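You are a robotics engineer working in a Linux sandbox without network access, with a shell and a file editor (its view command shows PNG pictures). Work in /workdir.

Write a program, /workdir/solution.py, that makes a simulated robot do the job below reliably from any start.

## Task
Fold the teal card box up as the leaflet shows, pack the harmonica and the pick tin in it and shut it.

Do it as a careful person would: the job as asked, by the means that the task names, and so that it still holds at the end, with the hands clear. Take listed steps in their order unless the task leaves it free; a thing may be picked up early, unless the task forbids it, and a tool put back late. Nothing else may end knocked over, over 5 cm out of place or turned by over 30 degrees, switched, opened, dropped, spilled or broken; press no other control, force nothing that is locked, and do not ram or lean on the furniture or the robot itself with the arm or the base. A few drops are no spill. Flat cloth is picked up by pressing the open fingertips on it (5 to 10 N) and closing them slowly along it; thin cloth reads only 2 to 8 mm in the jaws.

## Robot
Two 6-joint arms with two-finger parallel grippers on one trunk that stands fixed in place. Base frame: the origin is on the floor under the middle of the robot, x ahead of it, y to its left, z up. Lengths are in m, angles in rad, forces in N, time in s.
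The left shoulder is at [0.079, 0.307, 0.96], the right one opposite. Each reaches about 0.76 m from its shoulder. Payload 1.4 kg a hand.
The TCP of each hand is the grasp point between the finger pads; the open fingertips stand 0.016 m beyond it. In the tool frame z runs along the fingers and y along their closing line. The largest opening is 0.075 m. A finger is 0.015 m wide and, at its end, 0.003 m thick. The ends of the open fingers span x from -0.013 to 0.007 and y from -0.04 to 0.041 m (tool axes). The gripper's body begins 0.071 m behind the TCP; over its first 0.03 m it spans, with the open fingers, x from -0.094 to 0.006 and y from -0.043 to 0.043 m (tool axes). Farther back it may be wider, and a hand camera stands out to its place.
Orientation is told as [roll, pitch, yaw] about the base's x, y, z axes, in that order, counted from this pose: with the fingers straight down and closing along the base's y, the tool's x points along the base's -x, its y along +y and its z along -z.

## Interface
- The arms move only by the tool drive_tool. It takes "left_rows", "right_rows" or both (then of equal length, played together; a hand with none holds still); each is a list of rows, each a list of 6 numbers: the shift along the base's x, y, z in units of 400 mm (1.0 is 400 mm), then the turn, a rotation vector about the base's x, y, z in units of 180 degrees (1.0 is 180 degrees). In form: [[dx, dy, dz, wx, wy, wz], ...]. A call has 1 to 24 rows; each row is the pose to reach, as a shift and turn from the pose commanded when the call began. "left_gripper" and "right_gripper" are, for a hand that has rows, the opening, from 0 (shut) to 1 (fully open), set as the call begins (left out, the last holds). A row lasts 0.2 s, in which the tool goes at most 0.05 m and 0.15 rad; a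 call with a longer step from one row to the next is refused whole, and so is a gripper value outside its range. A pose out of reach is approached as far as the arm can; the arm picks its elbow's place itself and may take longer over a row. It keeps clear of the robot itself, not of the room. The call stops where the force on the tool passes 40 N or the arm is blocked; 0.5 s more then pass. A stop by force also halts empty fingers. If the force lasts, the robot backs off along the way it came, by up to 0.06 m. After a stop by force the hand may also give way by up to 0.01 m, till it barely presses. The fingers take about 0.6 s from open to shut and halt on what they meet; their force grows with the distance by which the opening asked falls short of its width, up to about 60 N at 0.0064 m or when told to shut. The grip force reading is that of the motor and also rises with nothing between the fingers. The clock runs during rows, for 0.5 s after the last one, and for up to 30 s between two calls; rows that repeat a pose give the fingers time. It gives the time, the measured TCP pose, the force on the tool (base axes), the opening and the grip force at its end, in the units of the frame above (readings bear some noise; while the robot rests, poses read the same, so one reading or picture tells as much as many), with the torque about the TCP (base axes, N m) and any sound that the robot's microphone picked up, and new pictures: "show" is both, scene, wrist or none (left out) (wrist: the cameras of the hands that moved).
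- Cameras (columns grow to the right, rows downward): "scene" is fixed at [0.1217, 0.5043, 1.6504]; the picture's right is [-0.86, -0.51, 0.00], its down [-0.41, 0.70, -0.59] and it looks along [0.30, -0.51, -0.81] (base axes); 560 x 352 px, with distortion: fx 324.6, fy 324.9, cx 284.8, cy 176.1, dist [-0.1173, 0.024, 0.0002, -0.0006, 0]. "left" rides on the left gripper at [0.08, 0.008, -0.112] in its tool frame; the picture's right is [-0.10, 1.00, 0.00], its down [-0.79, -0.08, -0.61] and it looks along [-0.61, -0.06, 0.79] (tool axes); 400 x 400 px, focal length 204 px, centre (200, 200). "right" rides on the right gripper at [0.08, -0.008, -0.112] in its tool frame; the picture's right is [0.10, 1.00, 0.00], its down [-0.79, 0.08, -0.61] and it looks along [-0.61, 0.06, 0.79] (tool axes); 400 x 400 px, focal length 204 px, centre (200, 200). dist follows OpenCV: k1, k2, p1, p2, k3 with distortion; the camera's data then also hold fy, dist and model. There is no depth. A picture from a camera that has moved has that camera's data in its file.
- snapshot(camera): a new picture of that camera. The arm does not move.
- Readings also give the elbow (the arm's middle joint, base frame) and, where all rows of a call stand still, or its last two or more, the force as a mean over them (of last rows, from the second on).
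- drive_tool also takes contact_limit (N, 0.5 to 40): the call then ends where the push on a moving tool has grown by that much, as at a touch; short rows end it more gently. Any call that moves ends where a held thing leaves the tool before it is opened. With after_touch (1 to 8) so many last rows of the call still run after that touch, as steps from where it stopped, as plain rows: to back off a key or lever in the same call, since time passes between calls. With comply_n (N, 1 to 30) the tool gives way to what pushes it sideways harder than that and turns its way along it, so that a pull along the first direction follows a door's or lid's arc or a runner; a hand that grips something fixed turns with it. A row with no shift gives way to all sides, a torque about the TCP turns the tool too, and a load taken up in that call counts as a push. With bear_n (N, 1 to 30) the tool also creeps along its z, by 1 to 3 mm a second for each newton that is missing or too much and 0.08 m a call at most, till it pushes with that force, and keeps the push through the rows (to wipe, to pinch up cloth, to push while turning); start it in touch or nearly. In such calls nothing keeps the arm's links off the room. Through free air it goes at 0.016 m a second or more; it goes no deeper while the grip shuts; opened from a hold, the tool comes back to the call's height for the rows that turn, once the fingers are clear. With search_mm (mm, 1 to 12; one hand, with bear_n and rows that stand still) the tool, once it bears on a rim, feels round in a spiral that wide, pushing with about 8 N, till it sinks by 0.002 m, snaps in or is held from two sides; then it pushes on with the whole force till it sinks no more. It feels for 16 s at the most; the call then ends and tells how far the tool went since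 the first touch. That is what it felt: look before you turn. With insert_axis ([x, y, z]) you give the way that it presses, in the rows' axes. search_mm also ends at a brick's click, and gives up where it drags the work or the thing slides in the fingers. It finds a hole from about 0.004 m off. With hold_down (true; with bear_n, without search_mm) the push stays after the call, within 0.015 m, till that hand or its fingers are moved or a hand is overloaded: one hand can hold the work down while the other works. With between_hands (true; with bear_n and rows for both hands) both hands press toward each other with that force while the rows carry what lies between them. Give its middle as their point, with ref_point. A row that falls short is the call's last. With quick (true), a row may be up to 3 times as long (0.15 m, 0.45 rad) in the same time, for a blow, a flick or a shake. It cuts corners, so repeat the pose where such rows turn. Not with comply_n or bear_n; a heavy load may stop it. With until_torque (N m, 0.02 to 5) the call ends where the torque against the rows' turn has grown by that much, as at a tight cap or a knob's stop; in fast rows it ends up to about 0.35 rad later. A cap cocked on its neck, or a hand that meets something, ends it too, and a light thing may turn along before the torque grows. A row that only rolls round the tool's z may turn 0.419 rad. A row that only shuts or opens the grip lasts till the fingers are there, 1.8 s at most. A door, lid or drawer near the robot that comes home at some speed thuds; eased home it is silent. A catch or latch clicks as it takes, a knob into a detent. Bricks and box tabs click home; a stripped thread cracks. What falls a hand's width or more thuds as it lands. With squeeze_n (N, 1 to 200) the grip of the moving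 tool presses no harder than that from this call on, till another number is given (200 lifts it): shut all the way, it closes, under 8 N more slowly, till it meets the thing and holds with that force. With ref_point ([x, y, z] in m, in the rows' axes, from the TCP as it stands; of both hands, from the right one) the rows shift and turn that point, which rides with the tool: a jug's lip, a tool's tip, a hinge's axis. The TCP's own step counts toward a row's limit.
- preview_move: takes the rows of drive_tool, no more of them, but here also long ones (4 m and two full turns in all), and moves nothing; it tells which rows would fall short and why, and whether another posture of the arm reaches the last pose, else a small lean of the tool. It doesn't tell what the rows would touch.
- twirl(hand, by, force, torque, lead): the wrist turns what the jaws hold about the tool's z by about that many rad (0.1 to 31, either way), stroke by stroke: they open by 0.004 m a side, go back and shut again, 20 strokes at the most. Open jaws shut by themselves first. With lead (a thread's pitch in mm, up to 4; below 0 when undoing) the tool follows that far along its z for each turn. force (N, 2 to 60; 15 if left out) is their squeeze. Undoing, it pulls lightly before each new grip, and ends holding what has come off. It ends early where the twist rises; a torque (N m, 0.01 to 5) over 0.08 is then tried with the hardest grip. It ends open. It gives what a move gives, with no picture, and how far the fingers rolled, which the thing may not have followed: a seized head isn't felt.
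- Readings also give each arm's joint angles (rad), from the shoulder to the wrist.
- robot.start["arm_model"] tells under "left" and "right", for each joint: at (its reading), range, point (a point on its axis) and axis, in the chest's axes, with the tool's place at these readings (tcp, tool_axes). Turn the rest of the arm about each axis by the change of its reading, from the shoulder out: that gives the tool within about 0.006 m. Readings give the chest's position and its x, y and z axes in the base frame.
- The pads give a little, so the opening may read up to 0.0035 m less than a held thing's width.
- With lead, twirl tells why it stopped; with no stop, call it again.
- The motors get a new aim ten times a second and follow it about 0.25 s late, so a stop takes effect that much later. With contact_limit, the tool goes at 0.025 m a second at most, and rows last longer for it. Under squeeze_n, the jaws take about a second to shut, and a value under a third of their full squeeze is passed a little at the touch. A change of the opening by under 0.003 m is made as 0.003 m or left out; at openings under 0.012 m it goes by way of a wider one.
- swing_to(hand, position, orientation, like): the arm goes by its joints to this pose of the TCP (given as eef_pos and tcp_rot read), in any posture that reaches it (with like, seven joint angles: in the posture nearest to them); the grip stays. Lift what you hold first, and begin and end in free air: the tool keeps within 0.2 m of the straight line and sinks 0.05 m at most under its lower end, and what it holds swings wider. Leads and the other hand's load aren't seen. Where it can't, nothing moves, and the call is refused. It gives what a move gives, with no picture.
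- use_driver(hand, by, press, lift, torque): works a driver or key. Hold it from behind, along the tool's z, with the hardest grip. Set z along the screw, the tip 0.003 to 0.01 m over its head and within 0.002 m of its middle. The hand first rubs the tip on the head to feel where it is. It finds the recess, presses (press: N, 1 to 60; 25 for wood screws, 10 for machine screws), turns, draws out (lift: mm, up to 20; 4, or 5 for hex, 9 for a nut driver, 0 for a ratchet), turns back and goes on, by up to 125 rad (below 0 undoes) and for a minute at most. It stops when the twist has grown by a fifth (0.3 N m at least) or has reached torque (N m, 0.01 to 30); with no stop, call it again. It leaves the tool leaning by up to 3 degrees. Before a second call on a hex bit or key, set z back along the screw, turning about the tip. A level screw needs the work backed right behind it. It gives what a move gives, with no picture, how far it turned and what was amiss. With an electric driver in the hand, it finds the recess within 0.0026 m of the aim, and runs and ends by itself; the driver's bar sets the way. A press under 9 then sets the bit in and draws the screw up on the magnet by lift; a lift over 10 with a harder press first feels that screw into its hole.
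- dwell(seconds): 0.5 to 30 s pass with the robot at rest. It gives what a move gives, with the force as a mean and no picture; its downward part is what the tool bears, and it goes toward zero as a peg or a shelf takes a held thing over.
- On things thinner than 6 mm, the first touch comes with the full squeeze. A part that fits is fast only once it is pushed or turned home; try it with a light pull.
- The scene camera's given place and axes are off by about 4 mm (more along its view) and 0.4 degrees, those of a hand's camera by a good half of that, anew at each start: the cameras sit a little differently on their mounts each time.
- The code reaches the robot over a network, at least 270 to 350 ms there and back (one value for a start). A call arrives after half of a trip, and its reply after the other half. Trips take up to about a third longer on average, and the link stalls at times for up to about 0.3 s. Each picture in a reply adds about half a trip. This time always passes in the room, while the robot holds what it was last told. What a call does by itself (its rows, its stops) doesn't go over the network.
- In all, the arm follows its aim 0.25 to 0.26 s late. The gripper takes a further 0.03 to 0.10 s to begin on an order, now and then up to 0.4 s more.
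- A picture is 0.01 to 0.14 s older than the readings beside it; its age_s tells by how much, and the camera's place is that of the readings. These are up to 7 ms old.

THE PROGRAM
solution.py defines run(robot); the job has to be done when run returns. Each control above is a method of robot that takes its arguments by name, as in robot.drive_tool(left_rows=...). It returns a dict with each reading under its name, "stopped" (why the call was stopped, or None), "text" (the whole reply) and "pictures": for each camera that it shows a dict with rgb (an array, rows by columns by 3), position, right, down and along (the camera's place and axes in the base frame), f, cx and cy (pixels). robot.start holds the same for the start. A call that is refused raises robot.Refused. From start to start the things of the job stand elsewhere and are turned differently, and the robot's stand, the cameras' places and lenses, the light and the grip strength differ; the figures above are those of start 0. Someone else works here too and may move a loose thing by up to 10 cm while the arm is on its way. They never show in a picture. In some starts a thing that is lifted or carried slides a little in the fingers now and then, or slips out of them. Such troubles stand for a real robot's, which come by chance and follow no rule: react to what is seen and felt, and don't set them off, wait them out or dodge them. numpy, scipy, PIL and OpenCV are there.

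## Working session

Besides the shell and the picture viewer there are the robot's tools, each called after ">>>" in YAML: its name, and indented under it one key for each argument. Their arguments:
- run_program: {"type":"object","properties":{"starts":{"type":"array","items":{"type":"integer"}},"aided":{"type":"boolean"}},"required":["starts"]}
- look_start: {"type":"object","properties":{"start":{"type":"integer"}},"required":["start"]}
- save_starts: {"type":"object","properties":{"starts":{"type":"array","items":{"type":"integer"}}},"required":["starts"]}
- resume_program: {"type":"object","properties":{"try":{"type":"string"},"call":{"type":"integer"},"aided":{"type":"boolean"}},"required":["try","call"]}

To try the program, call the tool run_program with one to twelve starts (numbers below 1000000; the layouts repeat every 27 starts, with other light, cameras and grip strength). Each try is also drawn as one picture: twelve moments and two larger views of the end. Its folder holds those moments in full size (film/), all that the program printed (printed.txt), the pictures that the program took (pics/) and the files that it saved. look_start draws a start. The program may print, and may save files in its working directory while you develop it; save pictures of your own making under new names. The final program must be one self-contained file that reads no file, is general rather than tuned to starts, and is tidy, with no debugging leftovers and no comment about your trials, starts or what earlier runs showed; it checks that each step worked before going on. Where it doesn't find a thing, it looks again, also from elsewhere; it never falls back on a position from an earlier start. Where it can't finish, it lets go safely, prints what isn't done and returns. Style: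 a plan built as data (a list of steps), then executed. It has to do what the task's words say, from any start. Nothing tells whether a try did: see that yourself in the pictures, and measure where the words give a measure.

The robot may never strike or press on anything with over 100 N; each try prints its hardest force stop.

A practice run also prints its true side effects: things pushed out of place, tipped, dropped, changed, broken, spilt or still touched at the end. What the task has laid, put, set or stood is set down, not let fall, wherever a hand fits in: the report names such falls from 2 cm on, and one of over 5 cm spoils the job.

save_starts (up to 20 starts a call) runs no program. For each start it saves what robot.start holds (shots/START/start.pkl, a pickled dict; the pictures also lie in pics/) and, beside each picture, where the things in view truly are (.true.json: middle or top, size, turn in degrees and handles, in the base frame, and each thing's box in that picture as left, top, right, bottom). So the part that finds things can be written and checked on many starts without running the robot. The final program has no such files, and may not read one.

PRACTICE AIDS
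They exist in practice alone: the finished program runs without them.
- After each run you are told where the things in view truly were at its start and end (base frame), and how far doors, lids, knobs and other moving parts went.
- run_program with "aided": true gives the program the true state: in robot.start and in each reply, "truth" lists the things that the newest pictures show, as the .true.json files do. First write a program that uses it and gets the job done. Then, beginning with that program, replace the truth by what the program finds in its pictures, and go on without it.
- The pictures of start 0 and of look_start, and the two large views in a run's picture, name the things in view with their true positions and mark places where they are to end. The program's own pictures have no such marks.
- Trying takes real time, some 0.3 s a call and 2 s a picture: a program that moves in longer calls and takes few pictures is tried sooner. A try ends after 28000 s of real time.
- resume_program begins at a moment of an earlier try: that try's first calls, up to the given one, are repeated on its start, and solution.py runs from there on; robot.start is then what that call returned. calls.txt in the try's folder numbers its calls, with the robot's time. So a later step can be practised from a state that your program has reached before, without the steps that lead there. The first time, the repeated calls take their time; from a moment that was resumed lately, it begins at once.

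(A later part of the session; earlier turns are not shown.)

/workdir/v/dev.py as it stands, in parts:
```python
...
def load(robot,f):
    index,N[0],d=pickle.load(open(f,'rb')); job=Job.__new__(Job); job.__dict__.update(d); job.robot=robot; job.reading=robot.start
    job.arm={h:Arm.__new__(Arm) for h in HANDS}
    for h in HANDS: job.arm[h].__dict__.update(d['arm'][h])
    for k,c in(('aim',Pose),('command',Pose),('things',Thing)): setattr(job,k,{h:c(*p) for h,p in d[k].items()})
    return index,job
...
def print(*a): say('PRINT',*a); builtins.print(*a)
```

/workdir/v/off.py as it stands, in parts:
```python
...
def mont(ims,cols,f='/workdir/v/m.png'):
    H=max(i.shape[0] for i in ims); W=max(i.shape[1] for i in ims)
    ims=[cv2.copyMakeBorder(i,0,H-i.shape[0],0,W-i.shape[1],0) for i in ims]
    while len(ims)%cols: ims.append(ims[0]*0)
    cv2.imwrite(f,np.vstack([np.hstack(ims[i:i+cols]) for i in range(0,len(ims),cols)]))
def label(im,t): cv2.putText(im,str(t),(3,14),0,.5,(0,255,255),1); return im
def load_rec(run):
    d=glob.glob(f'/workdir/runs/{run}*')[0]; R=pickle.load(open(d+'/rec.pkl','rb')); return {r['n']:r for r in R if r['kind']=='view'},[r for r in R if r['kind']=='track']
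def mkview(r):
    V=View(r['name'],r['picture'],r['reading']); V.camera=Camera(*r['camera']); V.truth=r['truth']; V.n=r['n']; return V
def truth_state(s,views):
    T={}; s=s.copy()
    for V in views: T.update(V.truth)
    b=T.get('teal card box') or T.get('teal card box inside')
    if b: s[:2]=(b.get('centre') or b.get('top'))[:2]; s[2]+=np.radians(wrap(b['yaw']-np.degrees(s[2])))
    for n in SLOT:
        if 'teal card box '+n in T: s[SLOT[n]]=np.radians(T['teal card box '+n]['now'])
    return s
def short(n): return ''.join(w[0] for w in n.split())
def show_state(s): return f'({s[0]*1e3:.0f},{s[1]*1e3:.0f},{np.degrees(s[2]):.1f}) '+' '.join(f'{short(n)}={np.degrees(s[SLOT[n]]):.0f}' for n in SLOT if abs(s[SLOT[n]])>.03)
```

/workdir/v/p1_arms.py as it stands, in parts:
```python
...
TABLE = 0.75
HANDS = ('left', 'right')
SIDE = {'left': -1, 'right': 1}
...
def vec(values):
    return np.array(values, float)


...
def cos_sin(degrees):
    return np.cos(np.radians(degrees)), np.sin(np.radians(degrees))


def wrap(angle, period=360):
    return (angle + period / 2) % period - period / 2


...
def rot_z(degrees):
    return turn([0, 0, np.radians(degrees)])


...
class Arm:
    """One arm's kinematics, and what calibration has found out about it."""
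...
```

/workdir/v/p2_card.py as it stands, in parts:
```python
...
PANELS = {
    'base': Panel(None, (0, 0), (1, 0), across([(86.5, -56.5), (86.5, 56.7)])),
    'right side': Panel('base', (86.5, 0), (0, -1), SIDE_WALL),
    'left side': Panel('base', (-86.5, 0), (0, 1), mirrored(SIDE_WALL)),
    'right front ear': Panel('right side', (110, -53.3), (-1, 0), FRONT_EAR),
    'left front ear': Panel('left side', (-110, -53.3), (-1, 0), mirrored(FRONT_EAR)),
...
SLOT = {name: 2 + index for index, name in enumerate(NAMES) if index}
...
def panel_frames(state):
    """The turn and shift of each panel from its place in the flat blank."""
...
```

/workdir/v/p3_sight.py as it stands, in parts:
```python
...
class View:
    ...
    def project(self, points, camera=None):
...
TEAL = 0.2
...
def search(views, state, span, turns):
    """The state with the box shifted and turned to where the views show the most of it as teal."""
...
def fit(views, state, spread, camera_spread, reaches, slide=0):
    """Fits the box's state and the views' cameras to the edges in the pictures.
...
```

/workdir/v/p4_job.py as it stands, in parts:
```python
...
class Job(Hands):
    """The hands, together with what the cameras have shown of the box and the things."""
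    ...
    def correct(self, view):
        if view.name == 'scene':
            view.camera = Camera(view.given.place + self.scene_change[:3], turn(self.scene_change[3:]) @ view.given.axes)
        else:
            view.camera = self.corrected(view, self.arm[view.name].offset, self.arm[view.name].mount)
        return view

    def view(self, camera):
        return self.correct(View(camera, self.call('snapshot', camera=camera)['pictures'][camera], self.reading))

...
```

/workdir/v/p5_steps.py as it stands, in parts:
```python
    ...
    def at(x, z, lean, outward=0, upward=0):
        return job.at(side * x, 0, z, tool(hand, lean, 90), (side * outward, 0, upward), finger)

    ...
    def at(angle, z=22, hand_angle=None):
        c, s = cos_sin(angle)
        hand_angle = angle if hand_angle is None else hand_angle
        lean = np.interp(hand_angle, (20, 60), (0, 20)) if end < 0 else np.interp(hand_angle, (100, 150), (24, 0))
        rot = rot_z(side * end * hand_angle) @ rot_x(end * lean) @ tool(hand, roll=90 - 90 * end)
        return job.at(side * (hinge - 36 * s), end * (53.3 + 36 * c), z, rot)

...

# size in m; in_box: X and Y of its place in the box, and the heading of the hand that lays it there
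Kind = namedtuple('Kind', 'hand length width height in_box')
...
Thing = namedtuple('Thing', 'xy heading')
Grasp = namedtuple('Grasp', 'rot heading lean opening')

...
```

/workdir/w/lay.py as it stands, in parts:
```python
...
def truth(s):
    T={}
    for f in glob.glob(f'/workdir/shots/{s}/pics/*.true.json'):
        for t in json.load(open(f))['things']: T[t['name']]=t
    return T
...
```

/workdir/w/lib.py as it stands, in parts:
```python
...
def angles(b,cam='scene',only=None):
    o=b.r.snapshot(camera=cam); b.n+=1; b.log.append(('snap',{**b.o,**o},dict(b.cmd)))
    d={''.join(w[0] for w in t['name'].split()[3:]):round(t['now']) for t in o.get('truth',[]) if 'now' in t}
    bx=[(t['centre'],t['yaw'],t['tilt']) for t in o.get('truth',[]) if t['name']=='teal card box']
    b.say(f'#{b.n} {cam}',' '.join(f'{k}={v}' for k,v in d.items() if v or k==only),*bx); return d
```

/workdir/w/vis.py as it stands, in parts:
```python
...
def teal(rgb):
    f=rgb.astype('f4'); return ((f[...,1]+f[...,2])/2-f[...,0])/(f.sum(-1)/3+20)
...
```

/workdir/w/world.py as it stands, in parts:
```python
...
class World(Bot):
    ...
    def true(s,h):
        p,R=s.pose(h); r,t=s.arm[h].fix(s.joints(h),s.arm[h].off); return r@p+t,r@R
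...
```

```bash
cd /workdir; cat v/off.py v/t2.py v/t3.py v/pm.py v/L; ls runs | tail -30; ls runs/068_start0; cat start0/pics/000_scene.json | head -50
```

```text
import pickle,json,glob,sys,time,os
exec(''.join(open(f).read() for f in sorted(glob.glob('/workdir/v/p[1-6]_*.py'))))
np.set_printoptions(precision=3,suppress=True,linewidth=220)
def shot_truth(s):
    T={}
    for f in glob.glob(f'/workdir/shots/{s}/pics/*.true.json'):
        for t in json.load(open(f))['things']: T[t['name']]=t
    return T
def draw(view,state,cam=None,sc=2):
    cam=cam or view.camera; im=cv2.resize(view.picture['rgb'][...,::-1],None,fx=sc,fy=sc,interpolation=cv2.INTER_CUBIC)
    e=visible_edges(state,view,cam); s,w=match(view,e,3)
    cv2.drawContours(im,[(c*sc).astype(np.int32) for c in cv2.findContours(view.hidden.astype('u1'),cv2.RETR_LIST,cv2.CHAIN_APPROX_SIMPLE)[0]],-1,(255,0,0),1)
    for q,b,g in zip(e.pixels,e.against_card,(w>0)&(abs(s)<1.5)): cv2.circle(im,tuple(int(a) for a in q*sc),1,((255,255,255) if b else (0,255,255)) if g else (0,0,255),-1)
    return im if view.name=='scene' else im[::-1,::-1].copy()
def mont(ims,cols,f='/workdir/v/m.png'):
    H=max(i.shape[0] for i in ims); W=max(i.shape[1] for i in ims)
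    ims=[cv2.copyMakeBorder(i,0,H-i.shape[0],0,W-i.shape[1],0) for i in ims]
    while len(ims)%cols: ims.append(ims[0]*0)
    cv2.imwrite(f,np.vstack([np.hstack(ims[i:i+cols]) for i in range(0,len(ims),cols)]))
def label(im,t): cv2.putText(im,str(t),(3,14),0,.5,(0,255,255),1); return im
def load_rec(run):
    d=glob.glob(f'/workdir/runs/{run}*')[0]; R=pickle.load(open(d+'/rec.pkl','rb')); return {r['n']:r for r in R if r['kind']=='view'},[r for r in R if r['kind']=='track']
def mkview(r):
    V=View(r['name'],r['picture'],r['reading']); V.camera=Camera(*r['camera']); V.truth=r['truth']; V.n=r['n']; return V
def truth_state(s,views):
    T={}; s=s.copy()
    for V in views: T.update(V.truth)
    b=T.get('teal card box') or T.get('teal card box inside')
    if b: s[:2]=(b.get('centre') or b.get('top'))[:2]; s[2]+=np.radians(wrap(b['yaw']-np.degrees(s[2])))
    for n in SLOT:
        if 'teal card box '+n in T: s[SLOT[n]]=np.radians(T['teal card box '+n]['now'])
    return s
def short(n): return ''.join(w[0] for w in n.split())
def show_state(s): return f'({s[0]*1e3:.0f},{s[1]*1e3:.0f},{np.degrees(s[2]):.1f}) '+' '.join(f'{short(n)}={np.degrees(s[SLOT[n]]):.0f}' for n in SLOT if abs(s[SLOT[n]])>.03)
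exec(open('/workdir/v/off.py').read())
V,T=load_rec(sys.argv[1]); ims=[]
for i in map(int,sys.argv[2:]):
    t=T[i]; views=[mkview(V[n]) for n in t['ns']]; s=truth_state(t['prior'],views); t0=time.time()
    r=fit(views,s,np.r_[.01,.01,.05,np.full(14,.03)],(.0016,.006),(10,5,3,2))
    print(i,t['step'],show_state(s),'\n   ',show_state(r.state),r.found.sum(),r.seen.sum(),f'{time.time()-t0:.2f}s')
    for v,c in zip(views,r.cameras): ims.append(label(draw(v,r.state,c,2)[100:700,60:760],f'{i} {v.name}'))
mont(ims,2)
exec(open('/workdir/v/off.py').read())
st=pickle.load(open('/workdir/shots/3/start.pkl','rb'))
class R: start=st
job=Job(R)
def fake(poses,width=0):
    rd=dict(st); views=[]
    for h in HANDS:
        p=about(poses[h],np.zeros(3)); rd[h+'_eef_pos']=p.point; rd[h+'_tcp_rot']=Rotation.from_matrix(p.rot@DOWN).as_euler('xyz'); rd[h+'_width']=width
        rd[h+'_elbow']=[.2,-.3*SIDE[h],1.15]
    for h in HANDS:
        p=about(poses[h],np.zeros(3)); p0=read_pose(st,h); c=st['pictures'][h]; M=p.rot@p0.rot.T
        pic=dict(c,position=p.point+M@(vec(c['position'])-p0.point),right=M@c['right'],down=M@c['down'],along=M@c['along'])
        views.append(View(h,pic,rd))
    return views
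def S(place,**k):
    s=flat_blank(*place)
    for n in SLOT: s[SLOT[n]]=np.radians(k.get(short(n),0))
    return s
walls=dict(rs=84,ls=84,rfe=84,lfe=84,rbe=84,lbe=84); front=dict(walls,rs=89,ls=89,rfe=90,lfe=90,fw=90,wt=90,iw=90)
cases=[(S(WORK_PLACE,**walls),['rs','ls','rfe','lfe','rbe','lbe']),(S(LID_PLACE,**front,bw=22,l=5,rlw=94,llw=94),['bw','rlw','llw','lf','iw']),(S(LID_PLACE,**front,bw=35,l=8,rlw=94,llw=94,lf=58),['bw','lf']),(S(SHUT_PLACE,**front,bw=90,l=90,rlw=92,llw=92,lf=88),['bw','l'])]
def score(ahead,aside,height,lean,to,roll,verbose=False):
    out=[]
    for s,names in cases:
        poses={h:Pose(on_table(s[:2]+vec([ahead,-aside*SIDE[h]])/1000,height/1000),FACING@tool(h,lean,to,roll)) for h in HANDS}
        q,miss=job.arm['left'].solve(poses['left'])
        if miss>.001: return None
        H=np.diag(np.r_[1/.05**2,1/.05**2,np.ones(1),np.full(14,1/.03**2),np.tile(np.repeat([1/.0016**2,1/.006**2],3),2)])
        idx=[SLOT[n] for n in SLOT if short(n) in names]; H[idx,idx]=1; cnt=np.zeros(15,int)
        for k,v in enumerate(fake(poses)):
            e=visible_edges(s,v,v.camera); J=np.zeros((len(e.pixels),29)); cnt+=np.bincount(e.owners,minlength=15)
            for j in range(17): d=s.copy(); d[j]+=1e-5; J[:,j]=((v.project(placed(panel_frames(d),e.points,e.owners))-e.pixels)*e.normals).sum(1)/1e-5
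            for j in range(6): J[:,17+6*k+j]=((v.project(placed(panel_frames(s),e.points,e.owners),v.nudged(np.eye(6)[j]*1e-5))-e.pixels)*e.normals).sum(1)/1e-5
            H+=J.T@(J*np.where(e.against_card,.3,1)[:,None])/9
        sd=np.sqrt(np.diag(np.linalg.inv(H))); out.append(' '.join(f'{short(n)}:{np.degrees(sd[SLOT[n]]):.1f}' for n in SLOT if short(n) in names)+f' xy{sd[0]*1e3:.1f},{sd[1]*1e3:.1f} n{cnt.sum()}')
    return out
for c in [(10,140,130,12,80,60),(10,100,130,22,80,60),(30,100,130,25,70,60),(30,90,150,25,80,70),(40,80,130,25,80,75),(50,80,140,20,70,60),(60,80,140,25,60,50),(40,70,170,20,80,70),(60,70,130,22,90,90),(20,110,130,35,80,70)]:
    print(c,score(*c))
import sys,cv2,numpy as np,glob
# pm.py run cols names... : montage of a run's pictures (hand cameras turned upright)
d=glob.glob(f'/workdir/runs/{sys.argv[1]}*')[0]; cols=int(sys.argv[2]); ims=[]
for n in sys.argv[3:]:
    f=sorted(glob.glob(f'{d}/pics/{n}*.png'))[0]; im=cv2.imread(f)
    if 'scene' not in f: im=im[::-1,::-1].copy()
    cv2.putText(im,f.split('/')[-1][:-4],(3,14),0,.5,(0,255,255),1); ims.append(im)
H=max(i.shape[0] for i in ims); W=max(i.shape[1] for i in ims)
ims=[cv2.copyMakeBorder(i,0,H-i.shape[0],0,W-i.shape[1],0) for i in ims]
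while len(ims)%cols: ims.append(ims[0]*0)
cv2.imwrite('/workdir/v/m.png',np.vstack([np.hstack(ims[i:i+cols]) for i in range(0,len(ims),cols)]))
#!/bin/bash
# L run [grep-pattern] : log of a run
for d in /workdir/runs/$1*; do echo "##### $d"; grep -E "${2:-.}" $d/log.txt | cut -c1-${3:-190}; done
042_start3
043_start3
044_start3
045_start3
046_start3
047_start3
048_start3
049_start3
050_start3
051_start3
052_start3
053_start3
054_start3
055_start3
056_start3
057_start3
058_start3
059_start3
060_start3
061_start3
062_start3
063_start3
064_start3
065_start3
066_start3
067_start3
068_start0
068_start13
068_start16
068_start6
calls.txt
film
film.png
log.txt
pics
printed.txt
rec.pkl
solution.py
state_0.pkl
state_103.pkl
state_121.pkl
state_139.pkl
state_148.pkl
state_167.pkl
state_175.pkl
state_196.pkl
state_34.pkl
state_36.pkl
state_46.pkl
state_52.pkl
state_58.pkl
state_64.pkl
state_83.pkl
{"position": [0.1217, 0.5043, 1.6504], "right": [-0.8623, -0.5064, 0.0], "down": [-0.409, 0.6965, -0.5896], "along": [0.2986, -0.5085, -0.8077], "f": 324.6, "cx": 284.8, "cy": 176.1, "fy": 324.9, "dist": [-0.1173, 0.024, 0.0002, -0.0006, 0], "model": "radial", "age_s": 0.041}
```

View /workdir/start0/pics/000_scene.png

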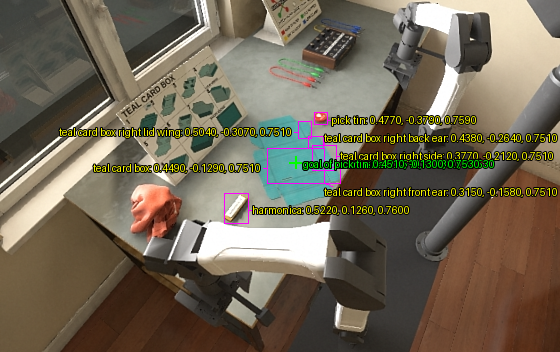

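```bash
cd /workdir/v; cat >> p3_sight.py <<'EOF'


def misplaced_pixels(view, camera, state):
    """The number of pixels that are teal outside the box's silhouette, or not teal inside it."""
    silhouette = np.zeros(view.teal.shape, 'u1')
    for rot, shift, panel in zip(*panel_frames(state), PANELS.values()):
        corners = view.project(vec(panel.outline) / 1000 @ rot[:, :2].T + shift, camera)
        cv2.fillConvexPoly(silhouette, np.clip(corners, -8000, 8000).astype(np.int32), 1)
    differs = (silhouette != (view.teal > TEAL)) & (view.hidden == 0)
    return cv2.erode(differs.astype('u1'), np.ones((3, 3), 'u1')).sum()


Sighting = namedtuple('Sighting', 'merit share state')


def locate(views, state, loose, span, turns):
    """Looks for the box near a state. Tells how well it fits, and what share of its edges was found."""
    spread = np.r_[0.01, 0.01, 0.05, [0.1 if name in loose else 0.035 for name in SLOT]]
    result = fit(views, search(views, state, span, turns), spread, (0.0016, 0.006), (10, 7, 5, 3, 2))
    wrong = sum(misplaced_pixels(view, camera, result.state) for view, camera in zip(views, result.cameras))
    found, seen = result.found.sum(), result.seen.sum()
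    return Sighting(found - 2 * (seen - found) - wrong / 20, found / max(seen, 60), result.state)


def refolded(state, angles):
    state = state.copy()
    for panel, angle in angles.items():
        state[SLOT[panel]] = np.radians(angle)
    return state
EOF
cat > t4.py <<'EOF'
exec(open('/workdir/v/off.py').read())
FRONT = ['front wall', 'wall top', 'inner wall']
def outs(step):
    h='left' if 'left' in step else 'right'
    if 'side' in step: return [{h+' side':a} for a in (85,68,45,10)]
    if 'ears' in step: return [{f'{h} {e} ear':a} for e in ('front','back') for a in (85,60,30,0)]
    if 'start the front' in step: return [{'front wall':a} for a in (24,8)]
    if 'roll' in step: return [dict(zip(FRONT,a)) for a in ((90,90,90),(90,70,106),(52,50,3),(52,53,57),(24,0,0))]
    if 'back wall' in step: return [{'back wall':24,'lid':5}]
    if 'wing' in step: return [{h+' lid wing':a} for a in (94,50)]
    if 'flap' in step: return [{'lid flap':a,'back wall':35,'lid':8} for a in (59,25)]
    if 'shut' in step: return [{'back wall':a,'lid':b,'lid flap':c} for a,b,c in ((89,93,88),(47,45,62),(34,8,58))]
    return []
for run in sys.argv[1:]:
    V,T=load_rec(run); last=None
    for i,t in enumerate(T):
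        views=[mkview(V[n]) for n in t['ns']]; tr=truth_state(t['prior'],views); t0=time.time()
        s=t['prior'].copy()
        if last is not None: s[3:]=last[3:]
        o=outs(t['step']); loose={k for d in o for k in d}
        best=locate(views,s,loose,.05,range(-12,13,3)); log=[f'{best.merit:.0f}']
        for a in o:
            c=locate(views,refolded(best.state,a),loose,.05,range(-12,13,3)); log.append(f'{c.merit:.0f}')
            best=max(best,c,key=lambda c:c.merit)
        d=best.state-tr; last=best.state
        print(run,i,t['step'][:22],show_state(tr),f'\n      err ({d[0]*1e3:.1f},{d[1]*1e3:.1f},{np.degrees(d[2]):.1f})',*[f'{short(n)}{np.degrees(d[SLOT[n]]):+.0f}' for n in SLOT if abs(d[SLOT[n]])>.06],f'share {best.share:.2f}',log,f'{time.time()-t0:.1f}s')
EOF
python3 t4.py 068_start0 068_start16
```

```text
068_start0 0 lay the blank in place (434,-44,253.0)  
      err (0.3,2.4,0.2) share 0.99 ['284'] 0.2s
068_start0 1 lay the blank in place (423,-19,262.0)  
      err (0.1,1.8,0.2) share 1.00 ['339'] 0.2s
068_start0 2 lay the blank in place (418,-11,266.0)  
      err (0.3,2.8,-0.2) share 1.00 ['343'] 0.2s
068_start0 3 fold the left side up (418,-11,265.0) ls=82 
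      err (0.3,1.7,0.6) share 0.99 ['48', '446', '446', '120', '20'] 1.1s
068_start0 4 fold the right side up (418,-7,266.0) rs=80 ls=82 
      err (0.4,2.7,0.3) share 0.98 ['82', '528', '516', '137', '92'] 1.3s
068_start0 5 fold the left ears in (418,-6,266.0) rs=80 ls=79 lfe=84 lbe=84 
      err (1.0,2.9,0.5) share 0.96 ['300', '444', '346', '328', '302', '492', '448', '474', '437'] 2.3s
068_start0 6 fold the right ears in (415,-8,265.0) rs=76 ls=79 rfe=83 lfe=84 rbe=85 lbe=84 
      err (2.1,1.9,-0.2) rbe-25 share 0.97 ['242', '445', '350', '260', '242', '459', '467', '414', '445'] 2.2s
068_start0 7 start the front wall (410,-3,-90.0) rs=77 ls=79 rfe=82 lfe=83 rbe=85 lbe=84 fw=23 
      err (0.9,2.4,-0.1) rbe-25 share 0.98 ['590', '575', '581'] 0.7s
068_start0 8 roll the front wall ov (494,-169,-119.0) rs=80 ls=83 rfe=83 lfe=84 rbe=84 lbe=83 fw=51 wt=36 iw=4 
      err (16.4,8.0,-1.5) rs-5 ls-6 rbe-24 fw+45 wt+34 iw+102 bw-4 share 0.40 ['-3761', '-1214', '-817', '-1157', '-1315', '-973'] 2.0s
068_start0 9 roll the front wall ov (404,-162,-123.0) rs=80 ls=83 rfe=83 lfe=84 rbe=84 lbe=83 fw=43 wt=41 iw=5 
      err (3.0,2.7,0.2) rbe-24 fw+8 wt+6 share 0.75 ['-2491', '-412', '-365', '-37', '-337', '-341'] 2.3s
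068_start0 10 roll the front wall ov (463,-186,-106.0) rs=79 ls=82 rfe=83 lfe=83 rbe=84 lbe=83 fw=54 wt=41 iw=6 
      err (1.5,1.8,0.1) rbe-24 wt+4 iw-4 share 0.95 ['316', '-51', '-42', '305', '205', '-1055'] 2.0s
068_start16 0 lay the blank in place (433,-34,309.0)  
      err (0.0,-5.5,-1.3) share 1.00 ['264'] 0.2s
068_start16 1 lay the blank in place (423,-16,275.0)  
      err (-0.2,-5.3,-1.0) share 1.00 ['247'] 0.2s
068_start16 2 lay the blank in place (418,-6,271.0)  
      err (-0.1,-4.7,-0.1) share 1.00 ['237'] 0.2s
068_start16 3 fold the left side up (418,-9,271.0) ls=68 
      err (-0.6,-5.5,-0.7) rbe+4 share 0.99 ['25', '195', '347', '50', '27'] 1.4s
068_start16 4 fold the left side up (417,-9,271.0) ls=85 lfe=-8 lbe=-8 
      err (0.3,-5.2,-0.7) rbe+4 share 0.95 ['232', '274', '264', '-118', '-151'] 1.5s
068_start16 5 fold the right side up (418,-6,271.0) rs=83 ls=85 rfe=-3 lfe=-8 rbe=-3 lbe=-8 
      err (-0.5,-4.7,-0.0) rbe+4 share 0.92 ['-135', '268', '295', '-47', '-159'] 1.6s
068_start16 6 fold the left ears in (416,-5,273.0) rs=83 ls=85 rfe=-3 lfe=84 rbe=-3 lbe=83 
      err (0.5,-4.8,-1.0) lbe-23 share 0.93 ['93', '277', '186', '132', '118', '301', '304', '257', '277'] 2.9s
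068_start16 7 fold the right ears in (414,-6,272.0) rs=84 ls=83 rfe=83 lfe=83 rbe=84 lbe=83 
      err (1.5,-5.2,-0.9) rbe-24 lbe-23 share 0.95 ['113', '298', '315', '140', '107', '328', '344', '285', '295'] 3.0s
068_start16 8 start the front wall (410,4,-90.0) rs=84 ls=82 rfe=82 lfe=82 rbe=84 lbe=83 fw=24 
      err (0.7,-5.2,-0.2) rfe+3 lfe+4 rbe-24 lbe-23 share 0.93 ['348', '353', '331'] 0.9s
068_start16 9 roll the front wall ov (424,14,-91.0) rs=84 ls=85 rfe=83 lfe=84 rbe=84 lbe=83 fw=52 wt=55 iw=36 
      err (0.7,-6.0,-1.0) rbe-24 lbe-23 wt-9 iw+11 share 0.94 ['-832', '-199', '67', '-64', '295', '-808'] 1.8s
068_start16 10 roll the front wall ov (421,17,-92.0) rs=88 ls=88 rfe=90 lfe=90 rbe=83 lbe=83 fw=90 wt=70 iw=106 
      err (1.2,-6.3,-0.6) rfe-4 rbe-23 lbe-23 wt+20 iw-19 share 0.92 ['-55', '337', '282', '46', '7', '-1686'] 1.9s
068_start16 11 roll the front wall ov (474,18,-83.0) rs=84 ls=85 rfe=83 lfe=84 rbe=83 lbe=83 fw=51 wt=52 iw=60 
      err (1.3,-5.0,-0.3) rbe-23 lbe-23 share 0.93 ['-606', '-455', '-472', '-255', '290', '-1004'] 2.0s
```

```bash
cd /workdir/v; cat > t5.py <<'EOF'
exec(open('/workdir/v/off.py').read())
ims=[]
for run in ['068_start0','068_start6','068_start13','068_start16']:
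    V,T=load_rec(run); ns=sorted(V)
    print(run,[(n,V[n]['name'],V[n]['step'][:9]) for n in ns if 'clear' in V[n]['step'] or 'things' in V[n]['step']])
    for n in ns[:2]: ims.append(label(V[n]['picture']['rgb'][::-1,::-1,::-1].copy(),f'{run} {n}'))
mont(ims,4)
EOF
python3 t5.py
```

```text
068_start0 [(35, 'left', 'find the '), (36, 'right', 'find the '), (39, 'left', 'clear the'), (46, 'left', 'clear the')]
068_start6 [(35, 'left', 'find the '), (36, 'right', 'find the '), (39, 'left', 'clear the'), (46, 'left', 'clear the')]
068_start13 [(35, 'left', 'find the '), (36, 'right', 'find the '), (39, 'right', 'clear the'), (46, 'right', 'clear the')]
068_start16 [(103, 'left', 'find the '), (104, 'right', 'find the '), (107, 'right', 'clear the'), (114, 'right', 'clear the')]
```

View /workdir/v/m.png

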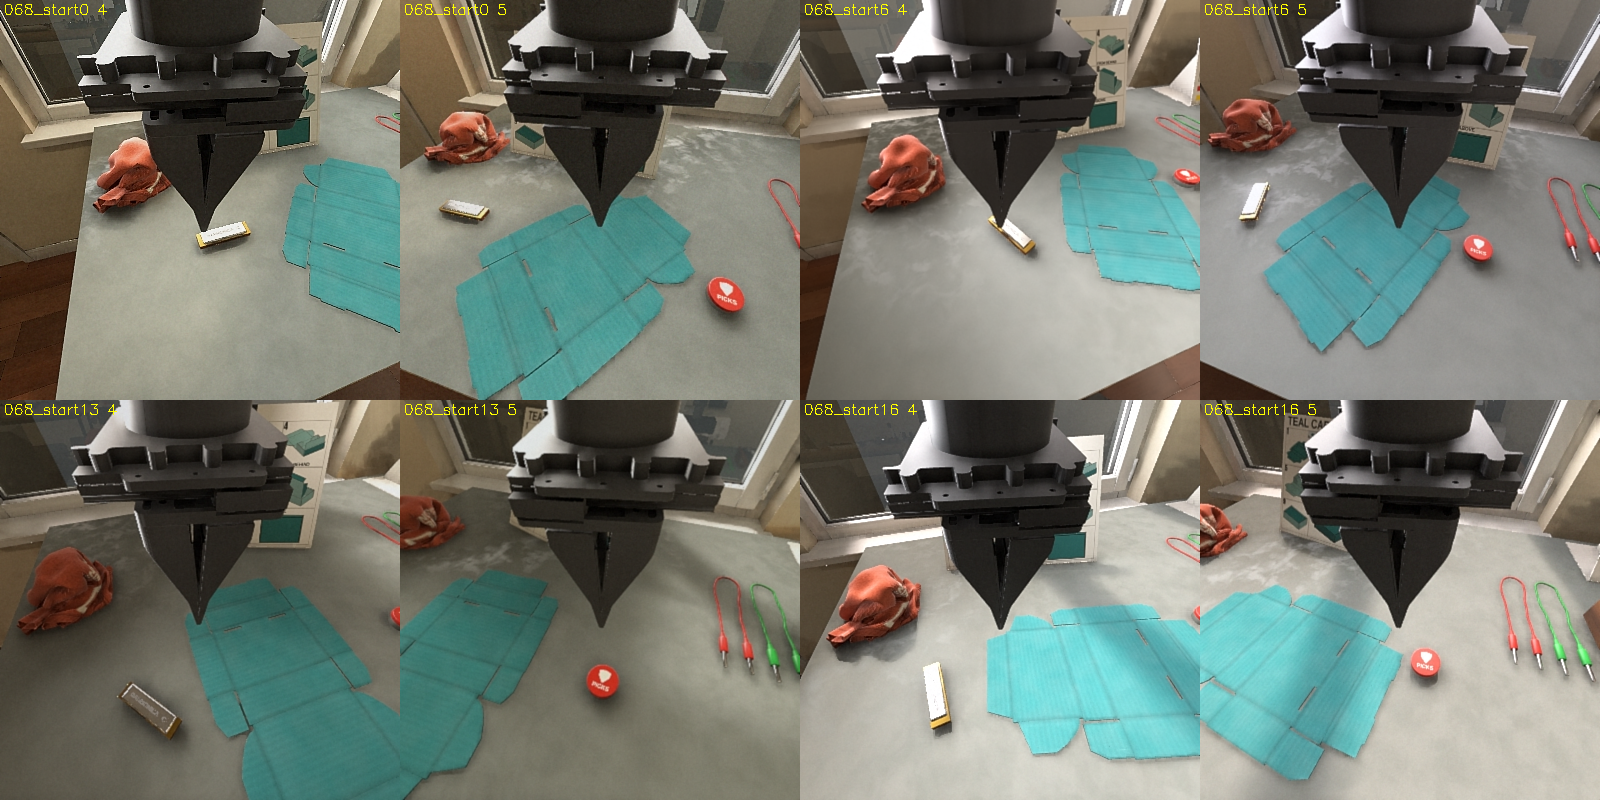

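```bash
cd /workdir/v; cat > t5.py <<'EOF'
exec(open('/workdir/v/off.py').read())
ims=[]
for run,ns in [('068_start0',(39,46)),('068_start6',(39,46)),('068_start13',(39,46)),('068_start16',(107,114))]:
    V,T=load_rec(run)
    for n in ns: ims.append(label(V[n]['picture']['rgb'][::-1,::-1,::-1].copy(),f'{run} {n}'))
mont(ims,4)
EOF
python3 t5.py; python3 - <<'EOF'
import json,glob
for s in range(27):
    T={}
    for f in glob.glob(f'/workdir/shots/{s}/pics/*.true.json'):
        for t in json.load(open(f))['things']: T[t['name']]=t
    if s==0: print(T.keys()); print(T['harmonica'],T['pick tin'])
    print(s,[(n[:4],[round(a*1e3) for a in T[n]['centre'][:2]],round(T[n]['yaw'])) for n in ('harmonica','pick tin','teal card box') if n in T])
EOF
```

```text
dict_keys(['teal card box', 'harmonica', 'teal card box inside', 'pick tin', 'teal card box right back ear', 'teal card box right side', 'teal card box right lid wing', 'teal card box right front ear'])
{'name': 'harmonica', 'centre': [0.522, 0.126, 0.76], 'size': [0.1, 0.027, 0.02], 'yaw': -89.0, 'tilt': 0, 'foot_top_z': [0.75, 0.77], 'box': [54, 224, 89, 240]} {'name': 'pick tin', 'centre': [0.477, -0.379, 0.759], 'size': [0.05, 0.05, 0.019], 'yaw': -96.0, 'tilt': 0, 'foot_top_z': [0.75, 0.769]}
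0 [('harm', [522, 126], -89), ('pick', [477, -379], -96), ('teal', [449, -129], -131)]
1 [('pick', [535, -256], -69), ('teal', [473, 1], -74)]
2 [('harm', [459, 218], 85), ('pick', [456, -331], -96), ('teal', [443, -44], -142)]
3 [('harm', [492, 273], 141), ('pick', [522, -254], -83), ('teal', [485, -59], -90)]
4 [('harm', [434, 149], -122), ('pick', [441, -326], -82), ('teal', [408, -100], -115)]
5 [('harm', [468, 341], 11), ('pick', [517, -163], -116), ('teal', [468, 54], -102)]
6 [('harm', [522, 142], -154), ('pick', [544, -314], -92), ('teal', [507, -113], -114)]
7 [('harm', [367, 220], 78), ('pick', [408, -298], -80), ('teal', [435, -25], -65)]
8 [('harm', [460, 296], 103), ('pick', [468, -205], -104), ('teal', [469, 39], -118)]
9 [('harm', [451, 216], -29), ('pick', [405, -237], -103), ('teal', [485, -30], -108)]
10 [('harm', [432, 291], -129), ('pick', [408, -260], -81), ('teal', [359, 52], -68)]
11 [('harm', [491, 293], -26), ('pick', [475, -259], -88), ('teal', [505, 17], -152)]
12 [('harm', [532, 288], 143), ('pick', [534, -269], -92), ('teal', [479, 43], -84)]
13 [('harm', [412, 285], -137), ('pick', [436, -198], -93), ('teal', [462, 68], 92)]
14 [('harm', [379, 299], 38), ('pick', [388, -229], -90), ('teal', [443, -25], -62)]
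15 [('harm', [505, 283], 7), ('pick', [502, -263], -94), ('teal', [483, -65], -66)]
16 [('harm', [465, 302], 9), ('pick', [485, -234], -88), ('teal', [442, -26], -10)]
17 [('harm', [440, 288], 178), ('pick', [453, -138], -65), ('teal', [425, 57], -95)]
18 [('harm', [423, 246], 31), ('pick', [425, -299], -106), ('teal', [478, -102], -17)]
19 [('harm', [425, 218], 114), ('pick', [457, -280], -85), ('teal', [467, -79], -60)]
20 [('harm', [457, 349], -30), ('pick', [433, -193], -54), ('teal', [441, 37], 76)]
21 [('harm', [423, 273], 93), ('pick', [436, -249], -126), ('teal', [447, 12], 129)]
22 [('harm', [455, 210], 77), ('pick', [474, -316], -78), ('teal', [404, -121], -29)]
23 [('harm', [431, 197], 81), ('pick', [431, -306], -97), ('teal', [456, -101], -128)]
24 [('harm', [427, 280], -36), ('pick', [435, -279], -88), ('teal', [477, -80], -2)]
25 [('harm', [540, 378], -34), ('pick', [543, -181], -54), ('teal', [503, 124], -54)]
26 [('harm', [462, 170], 80), ('pick', [482, -313], -58), ('teal', [406, -78], -110)]
```

View /workdir/v/m.png

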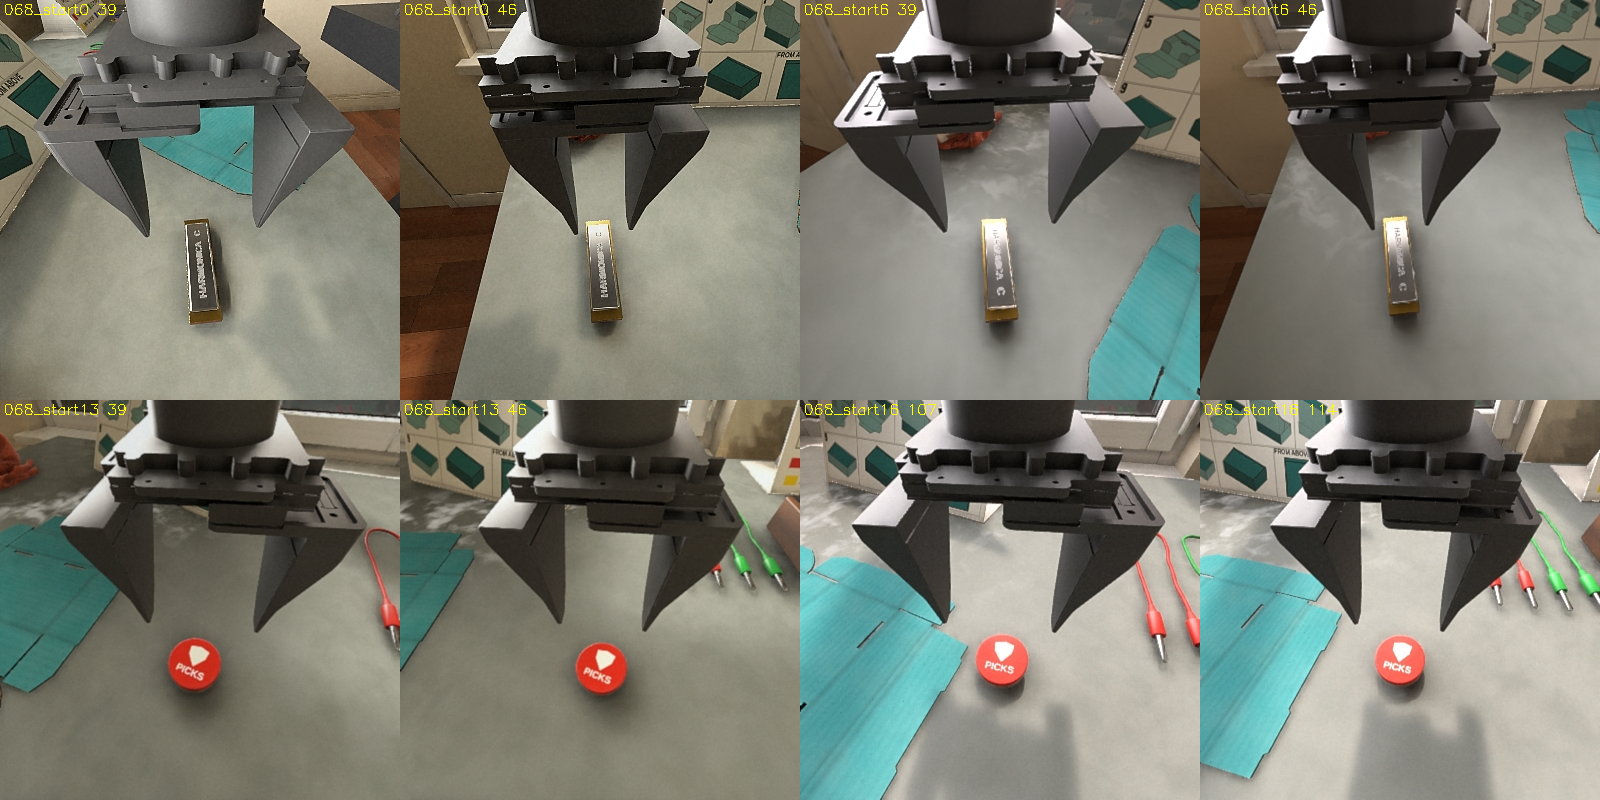

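```bash
cd /workdir/v; python3 - <<'EOF'
import re
s=open('p5_steps.py').read()
a=s.index("# size in m; in_box"); b=s.index("Grasp = namedtuple")
s=s[:a]+s[b:]
open('p5_steps.py','w').write(s)
EOF
cat >> p3_sight.py <<'EOF'


# ---------------------------------------------------------------- finding the harmonica and the pick tin

def brass(rgb):
    return np.minimum(rgb[..., 1], 1.2 * rgb[..., 0]) - rgb[..., 2] - np.maximum(0, rgb[..., 0] - 1.5 * rgb[..., 1])


def red(rgb):
    return rgb[..., 0] - rgb[..., 1:].max(-1)


# rim: the height of its outline; in_box: X and Y of its place, and the heading of the hand that lays it there
Kind = namedtuple('Kind', 'hand length width rim tint in_box')
KINDS = {'harmonica': Kind('left', 0.1, 0.027, 0.014, brass, (-23, 13, -155)),
         'pick tin': Kind('right', 0.05, 0.05, 0.017, red, (45, -6, -40))}
Thing = namedtuple('Thing', 'xy heading')


def outline_of(kind):
    """Points around a thing that lies along x, and their outward normals."""
    if kind.length == kind.width:
        normals = vec(cos_sin(np.arange(0, 360, 12))).T
        return normals * kind.width / 2, normals
    points = ([(x * kind.length, kind.width / 2) for x in np.linspace(-0.45, 0.45, 10)]
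              + [(kind.length / 2, y * kind.width) for y in np.linspace(-0.35, 0.35, 6)])
    normals = [(0, 1)] * 10 + [(1, 0)] * 6
    return np.r_[points, -vec(points)], np.r_[normals, -vec(normals)]


def scan_for(view, kind, centre, span, grid, headings):
    """The place near a centre where a thing's outline shows best, and how well it does."""
    reach, rim = int(span / grid), int(0.065 / grid)
    cells = np.mgrid[-reach - rim:reach + rim + 1, -reach - rim:reach + rim + 1].transpose(1, 2, 0)
    pixels = view.project(np.dstack([centre + cells * grid, np.full(cells.shape[:2], TABLE + kind.rim)]))
    rgb = np.dstack([view.at(channel, pixels) for channel in view.rgb.transpose(2, 0, 1)]).astype('f4')
    rgb = cv2.GaussianBlur(rgb, (0, 0), 0.001 / grid)
    light = rgb.mean(-1) + 20
    maps = np.stack([np.log(light) / 0.3, np.clip(kind.tint(rgb) / light / 0.35, 0, 2)])
    best, size = (-np.inf, None), 2 * reach + 1
    for heading in headings:
        points, normals = [part @ rot_z(heading)[:2, :2].T for part in outline_of(kind)]
        score = np.zeros((size, size), 'f4')
        for corners in np.round((points[:, None] + normals[:, None] * [[-0.002], [0.003], [0.008]]) / grid).astype(int):
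            inner, outer, beyond = [maps[:, i:i + size, j:j + size] for i, j in corners + rim]
            edge = 0.4 * np.minimum(abs(inner[0] - outer[0]), 1) + np.clip(inner[1] - outer[1], -1, 1)
            score += np.nan_to_num(edge - 0.3 * np.minimum(abs(outer - beyond).sum(0), 1)) / len(points)
        if score.max() > best[0]:
            shift = (vec(np.unravel_index(score.argmax(), score.shape)) - reach) * grid
            best = score.max(), Thing(centre + shift, heading)
    return best


def spot_thing(view, kind, centre, span):
    is_long = kind.length > kind.width
    _, rough = scan_for(view, kind, centre, span, 0.002, range(0, 180, 5) if is_long else [0])
    return scan_for(view, kind, rough.xy, 0.005, 0.0005, rough.heading + np.arange(-4, 5) if is_long else [0])
EOF
cat > t6.py <<'EOF'
exec(open('/workdir/v/off.py').read())
for run in ['068_start0','068_start6','068_start13','068_start16']:
    V,T=load_rec(run); d=glob.glob(f'/workdir/runs/{run}*')[0]
    f=sorted(glob.glob(d+'/state_*.pkl'),key=lambda f:int(f.split('_')[-1][:-4]))[-1]; st=pickle.load(open(f,'rb'))[2]
    job=Job.__new__(Job); job.scene_change=st['scene_change']; job.arm={h:Arm.__new__(Arm) for h in HANDS}
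    for h in HANDS: job.arm[h].__dict__.update(st['arm'][h])
    ns=sorted(V); ns=ns[:3]+[n for n in ns[3:] if V[n]['step'][:5]=='clear' or 'things' in V[n]['step']]
    for n in ns:
        v=job.correct(mkview(V[n])); m=f'{run} {n} {v.name:5} '
        for name,k in KINDS.items():
            t0=time.time(); sc,th=spot_thing(v,k,vec([.45,-.22*SIDE[k.hand]]),.25); t=v.truth.get(name)
            m+=f'| {name[:4]} {sc:.2f} '+(f'err {np.round((th.xy-t["centre"][:2])*1e3)} {wrap(th.heading-t["yaw"],180)*(name[0]=="h"):.0f}' if t else f'unseen {np.round(th.xy*1e3)}')+f' {time.time()-t0:.1f}s '
        print(m)
EOF
python3 t6.py
```

```text
068_start0 4 left  | harm 0.61 err [-5.  5.] 0 1.6s | pick 0.17 err [-216.  398.] -0 0.3s 
068_start0 5 right | harm 0.37 err [-4.  0.] -1 1.1s | pick 1.02 err [3. 4.] -0 0.2s 
068_start0 6 scene | harm 0.35 err [-7.  8.] -4 0.8s | pick 0.60 err [-2.  8.] -0 0.2s 
068_start0 35 left  | harm 0.56 err [-28.  10.] 0 0.8s | pick 0.11 err [101. 268.] -0 0.1s 
068_start0 36 right | harm 0.16 err [-27. -16.] 31 0.8s | pick 0.42 err [-4.  5.] -0 0.1s 
068_start0 39 left  | harm 0.69 err [0. 4.] 0 0.8s | pick 0.28 err [-197.  371.] -0 0.1s 
068_start0 46 left  | harm 0.58 err [-2.  3.] -1 0.7s | pick 0.05 err [212. 345.] -0 0.1s 
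068_start6 4 left  | harm 0.36 err [-5. -2.] -2 1.1s | pick 0.45 err [-5. 10.] -0 0.2s 
068_start6 5 right | harm 0.27 err [166. 142.] -24 1.2s | pick 0.99 err [-4. -3.] -0 0.2s 
068_start6 6 scene | harm 0.23 err [158. 196.] 61 1.2s | pick 0.88 err [-4. -3.] -0 0.1s 
068_start6 35 left  | harm 0.43 err [-14.   6.] 13 1.0s | pick 0.08 err [-148.  326.] -0 0.1s 
068_start6 36 right | harm 0.09 err [  76. -174.] 44 0.8s | pick 0.32 err [-296.  106.] -0 0.1s 
068_start6 39 left  | harm 0.66 err [-2. -4.] 1 0.9s | pick 0.05 err [-73. 292.] -0 0.1s 
068_start6 46 left  | harm 0.64 err [-3. -2.] 1 0.8s | pick 0.08 err [ 90. 252.] -0 0.1s 
068_start13 4 left  | harm 0.54 err [-11.   2.] 0 1.1s | pick 0.30 err [-12.  13.] -0 0.1s 
068_start13 5 right | harm 0.29 err [244. 101.] -51 1.1s | pick 1.01 err [-10.  -1.] -0 0.2s 
068_start13 6 scene | harm 0.29 err [-18.  -1.] 4 0.9s | pick 0.30 err [ 120. -178.] -0 0.1s 
068_start13 35 left  | harm 0.39 err [-18.   6.] 1 0.9s | pick 0.16 err [230.  74.] -0 0.1s 
068_start13 36 right | harm 0.16 err [ 275. -185.] -50 0.9s | pick 0.88 err [-15.  -6.] -0 0.1s 
068_start13 39 right | harm 0.13 err [ 141. -107.] 40 0.9s | pick 1.06 err [-11.   3.] -0 0.2s 
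068_start13 46 right | harm 0.14 err [ 132. -310.] -37 1.0s | pick 1.04 err [-13.   1.] -0 0.1s 
068_start16 4 left  | harm 0.51 err [ 3. -5.] 0 1.1s | pick 0.19 err [-6. 14.] 0 0.1s 
068_start16 5 right | harm 0.23 err [175.  66.] -2 0.8s | pick 1.03 err [-2. -9.] 0 0.2s 
068_start16 6 scene | harm 0.63 err [ 4. -4.] 0 0.8s | pick 0.27 err [  83. -180.] 0 0.2s 
068_start16 103 left  | harm 0.36 err [-89. -15.] -2 1.1s | pick 0.09 err [212. 156.] 0 0.1s 
068_start16 104 right | harm 0.08 err [ 219. -269.] -12 1.1s | pick 0.49 err [-8. -9.] 0 0.2s 
068_start16 107 right | harm 0.08 err [ 122. -291.] -57 1.1s | pick 1.08 err [-2. -5.] 0 0.2s 
068_start16 114 right | harm 0.07 err [ 200. -188.] -40 1.1s | pick 1.09 err [-4. -7.] -0 0.2s 
```

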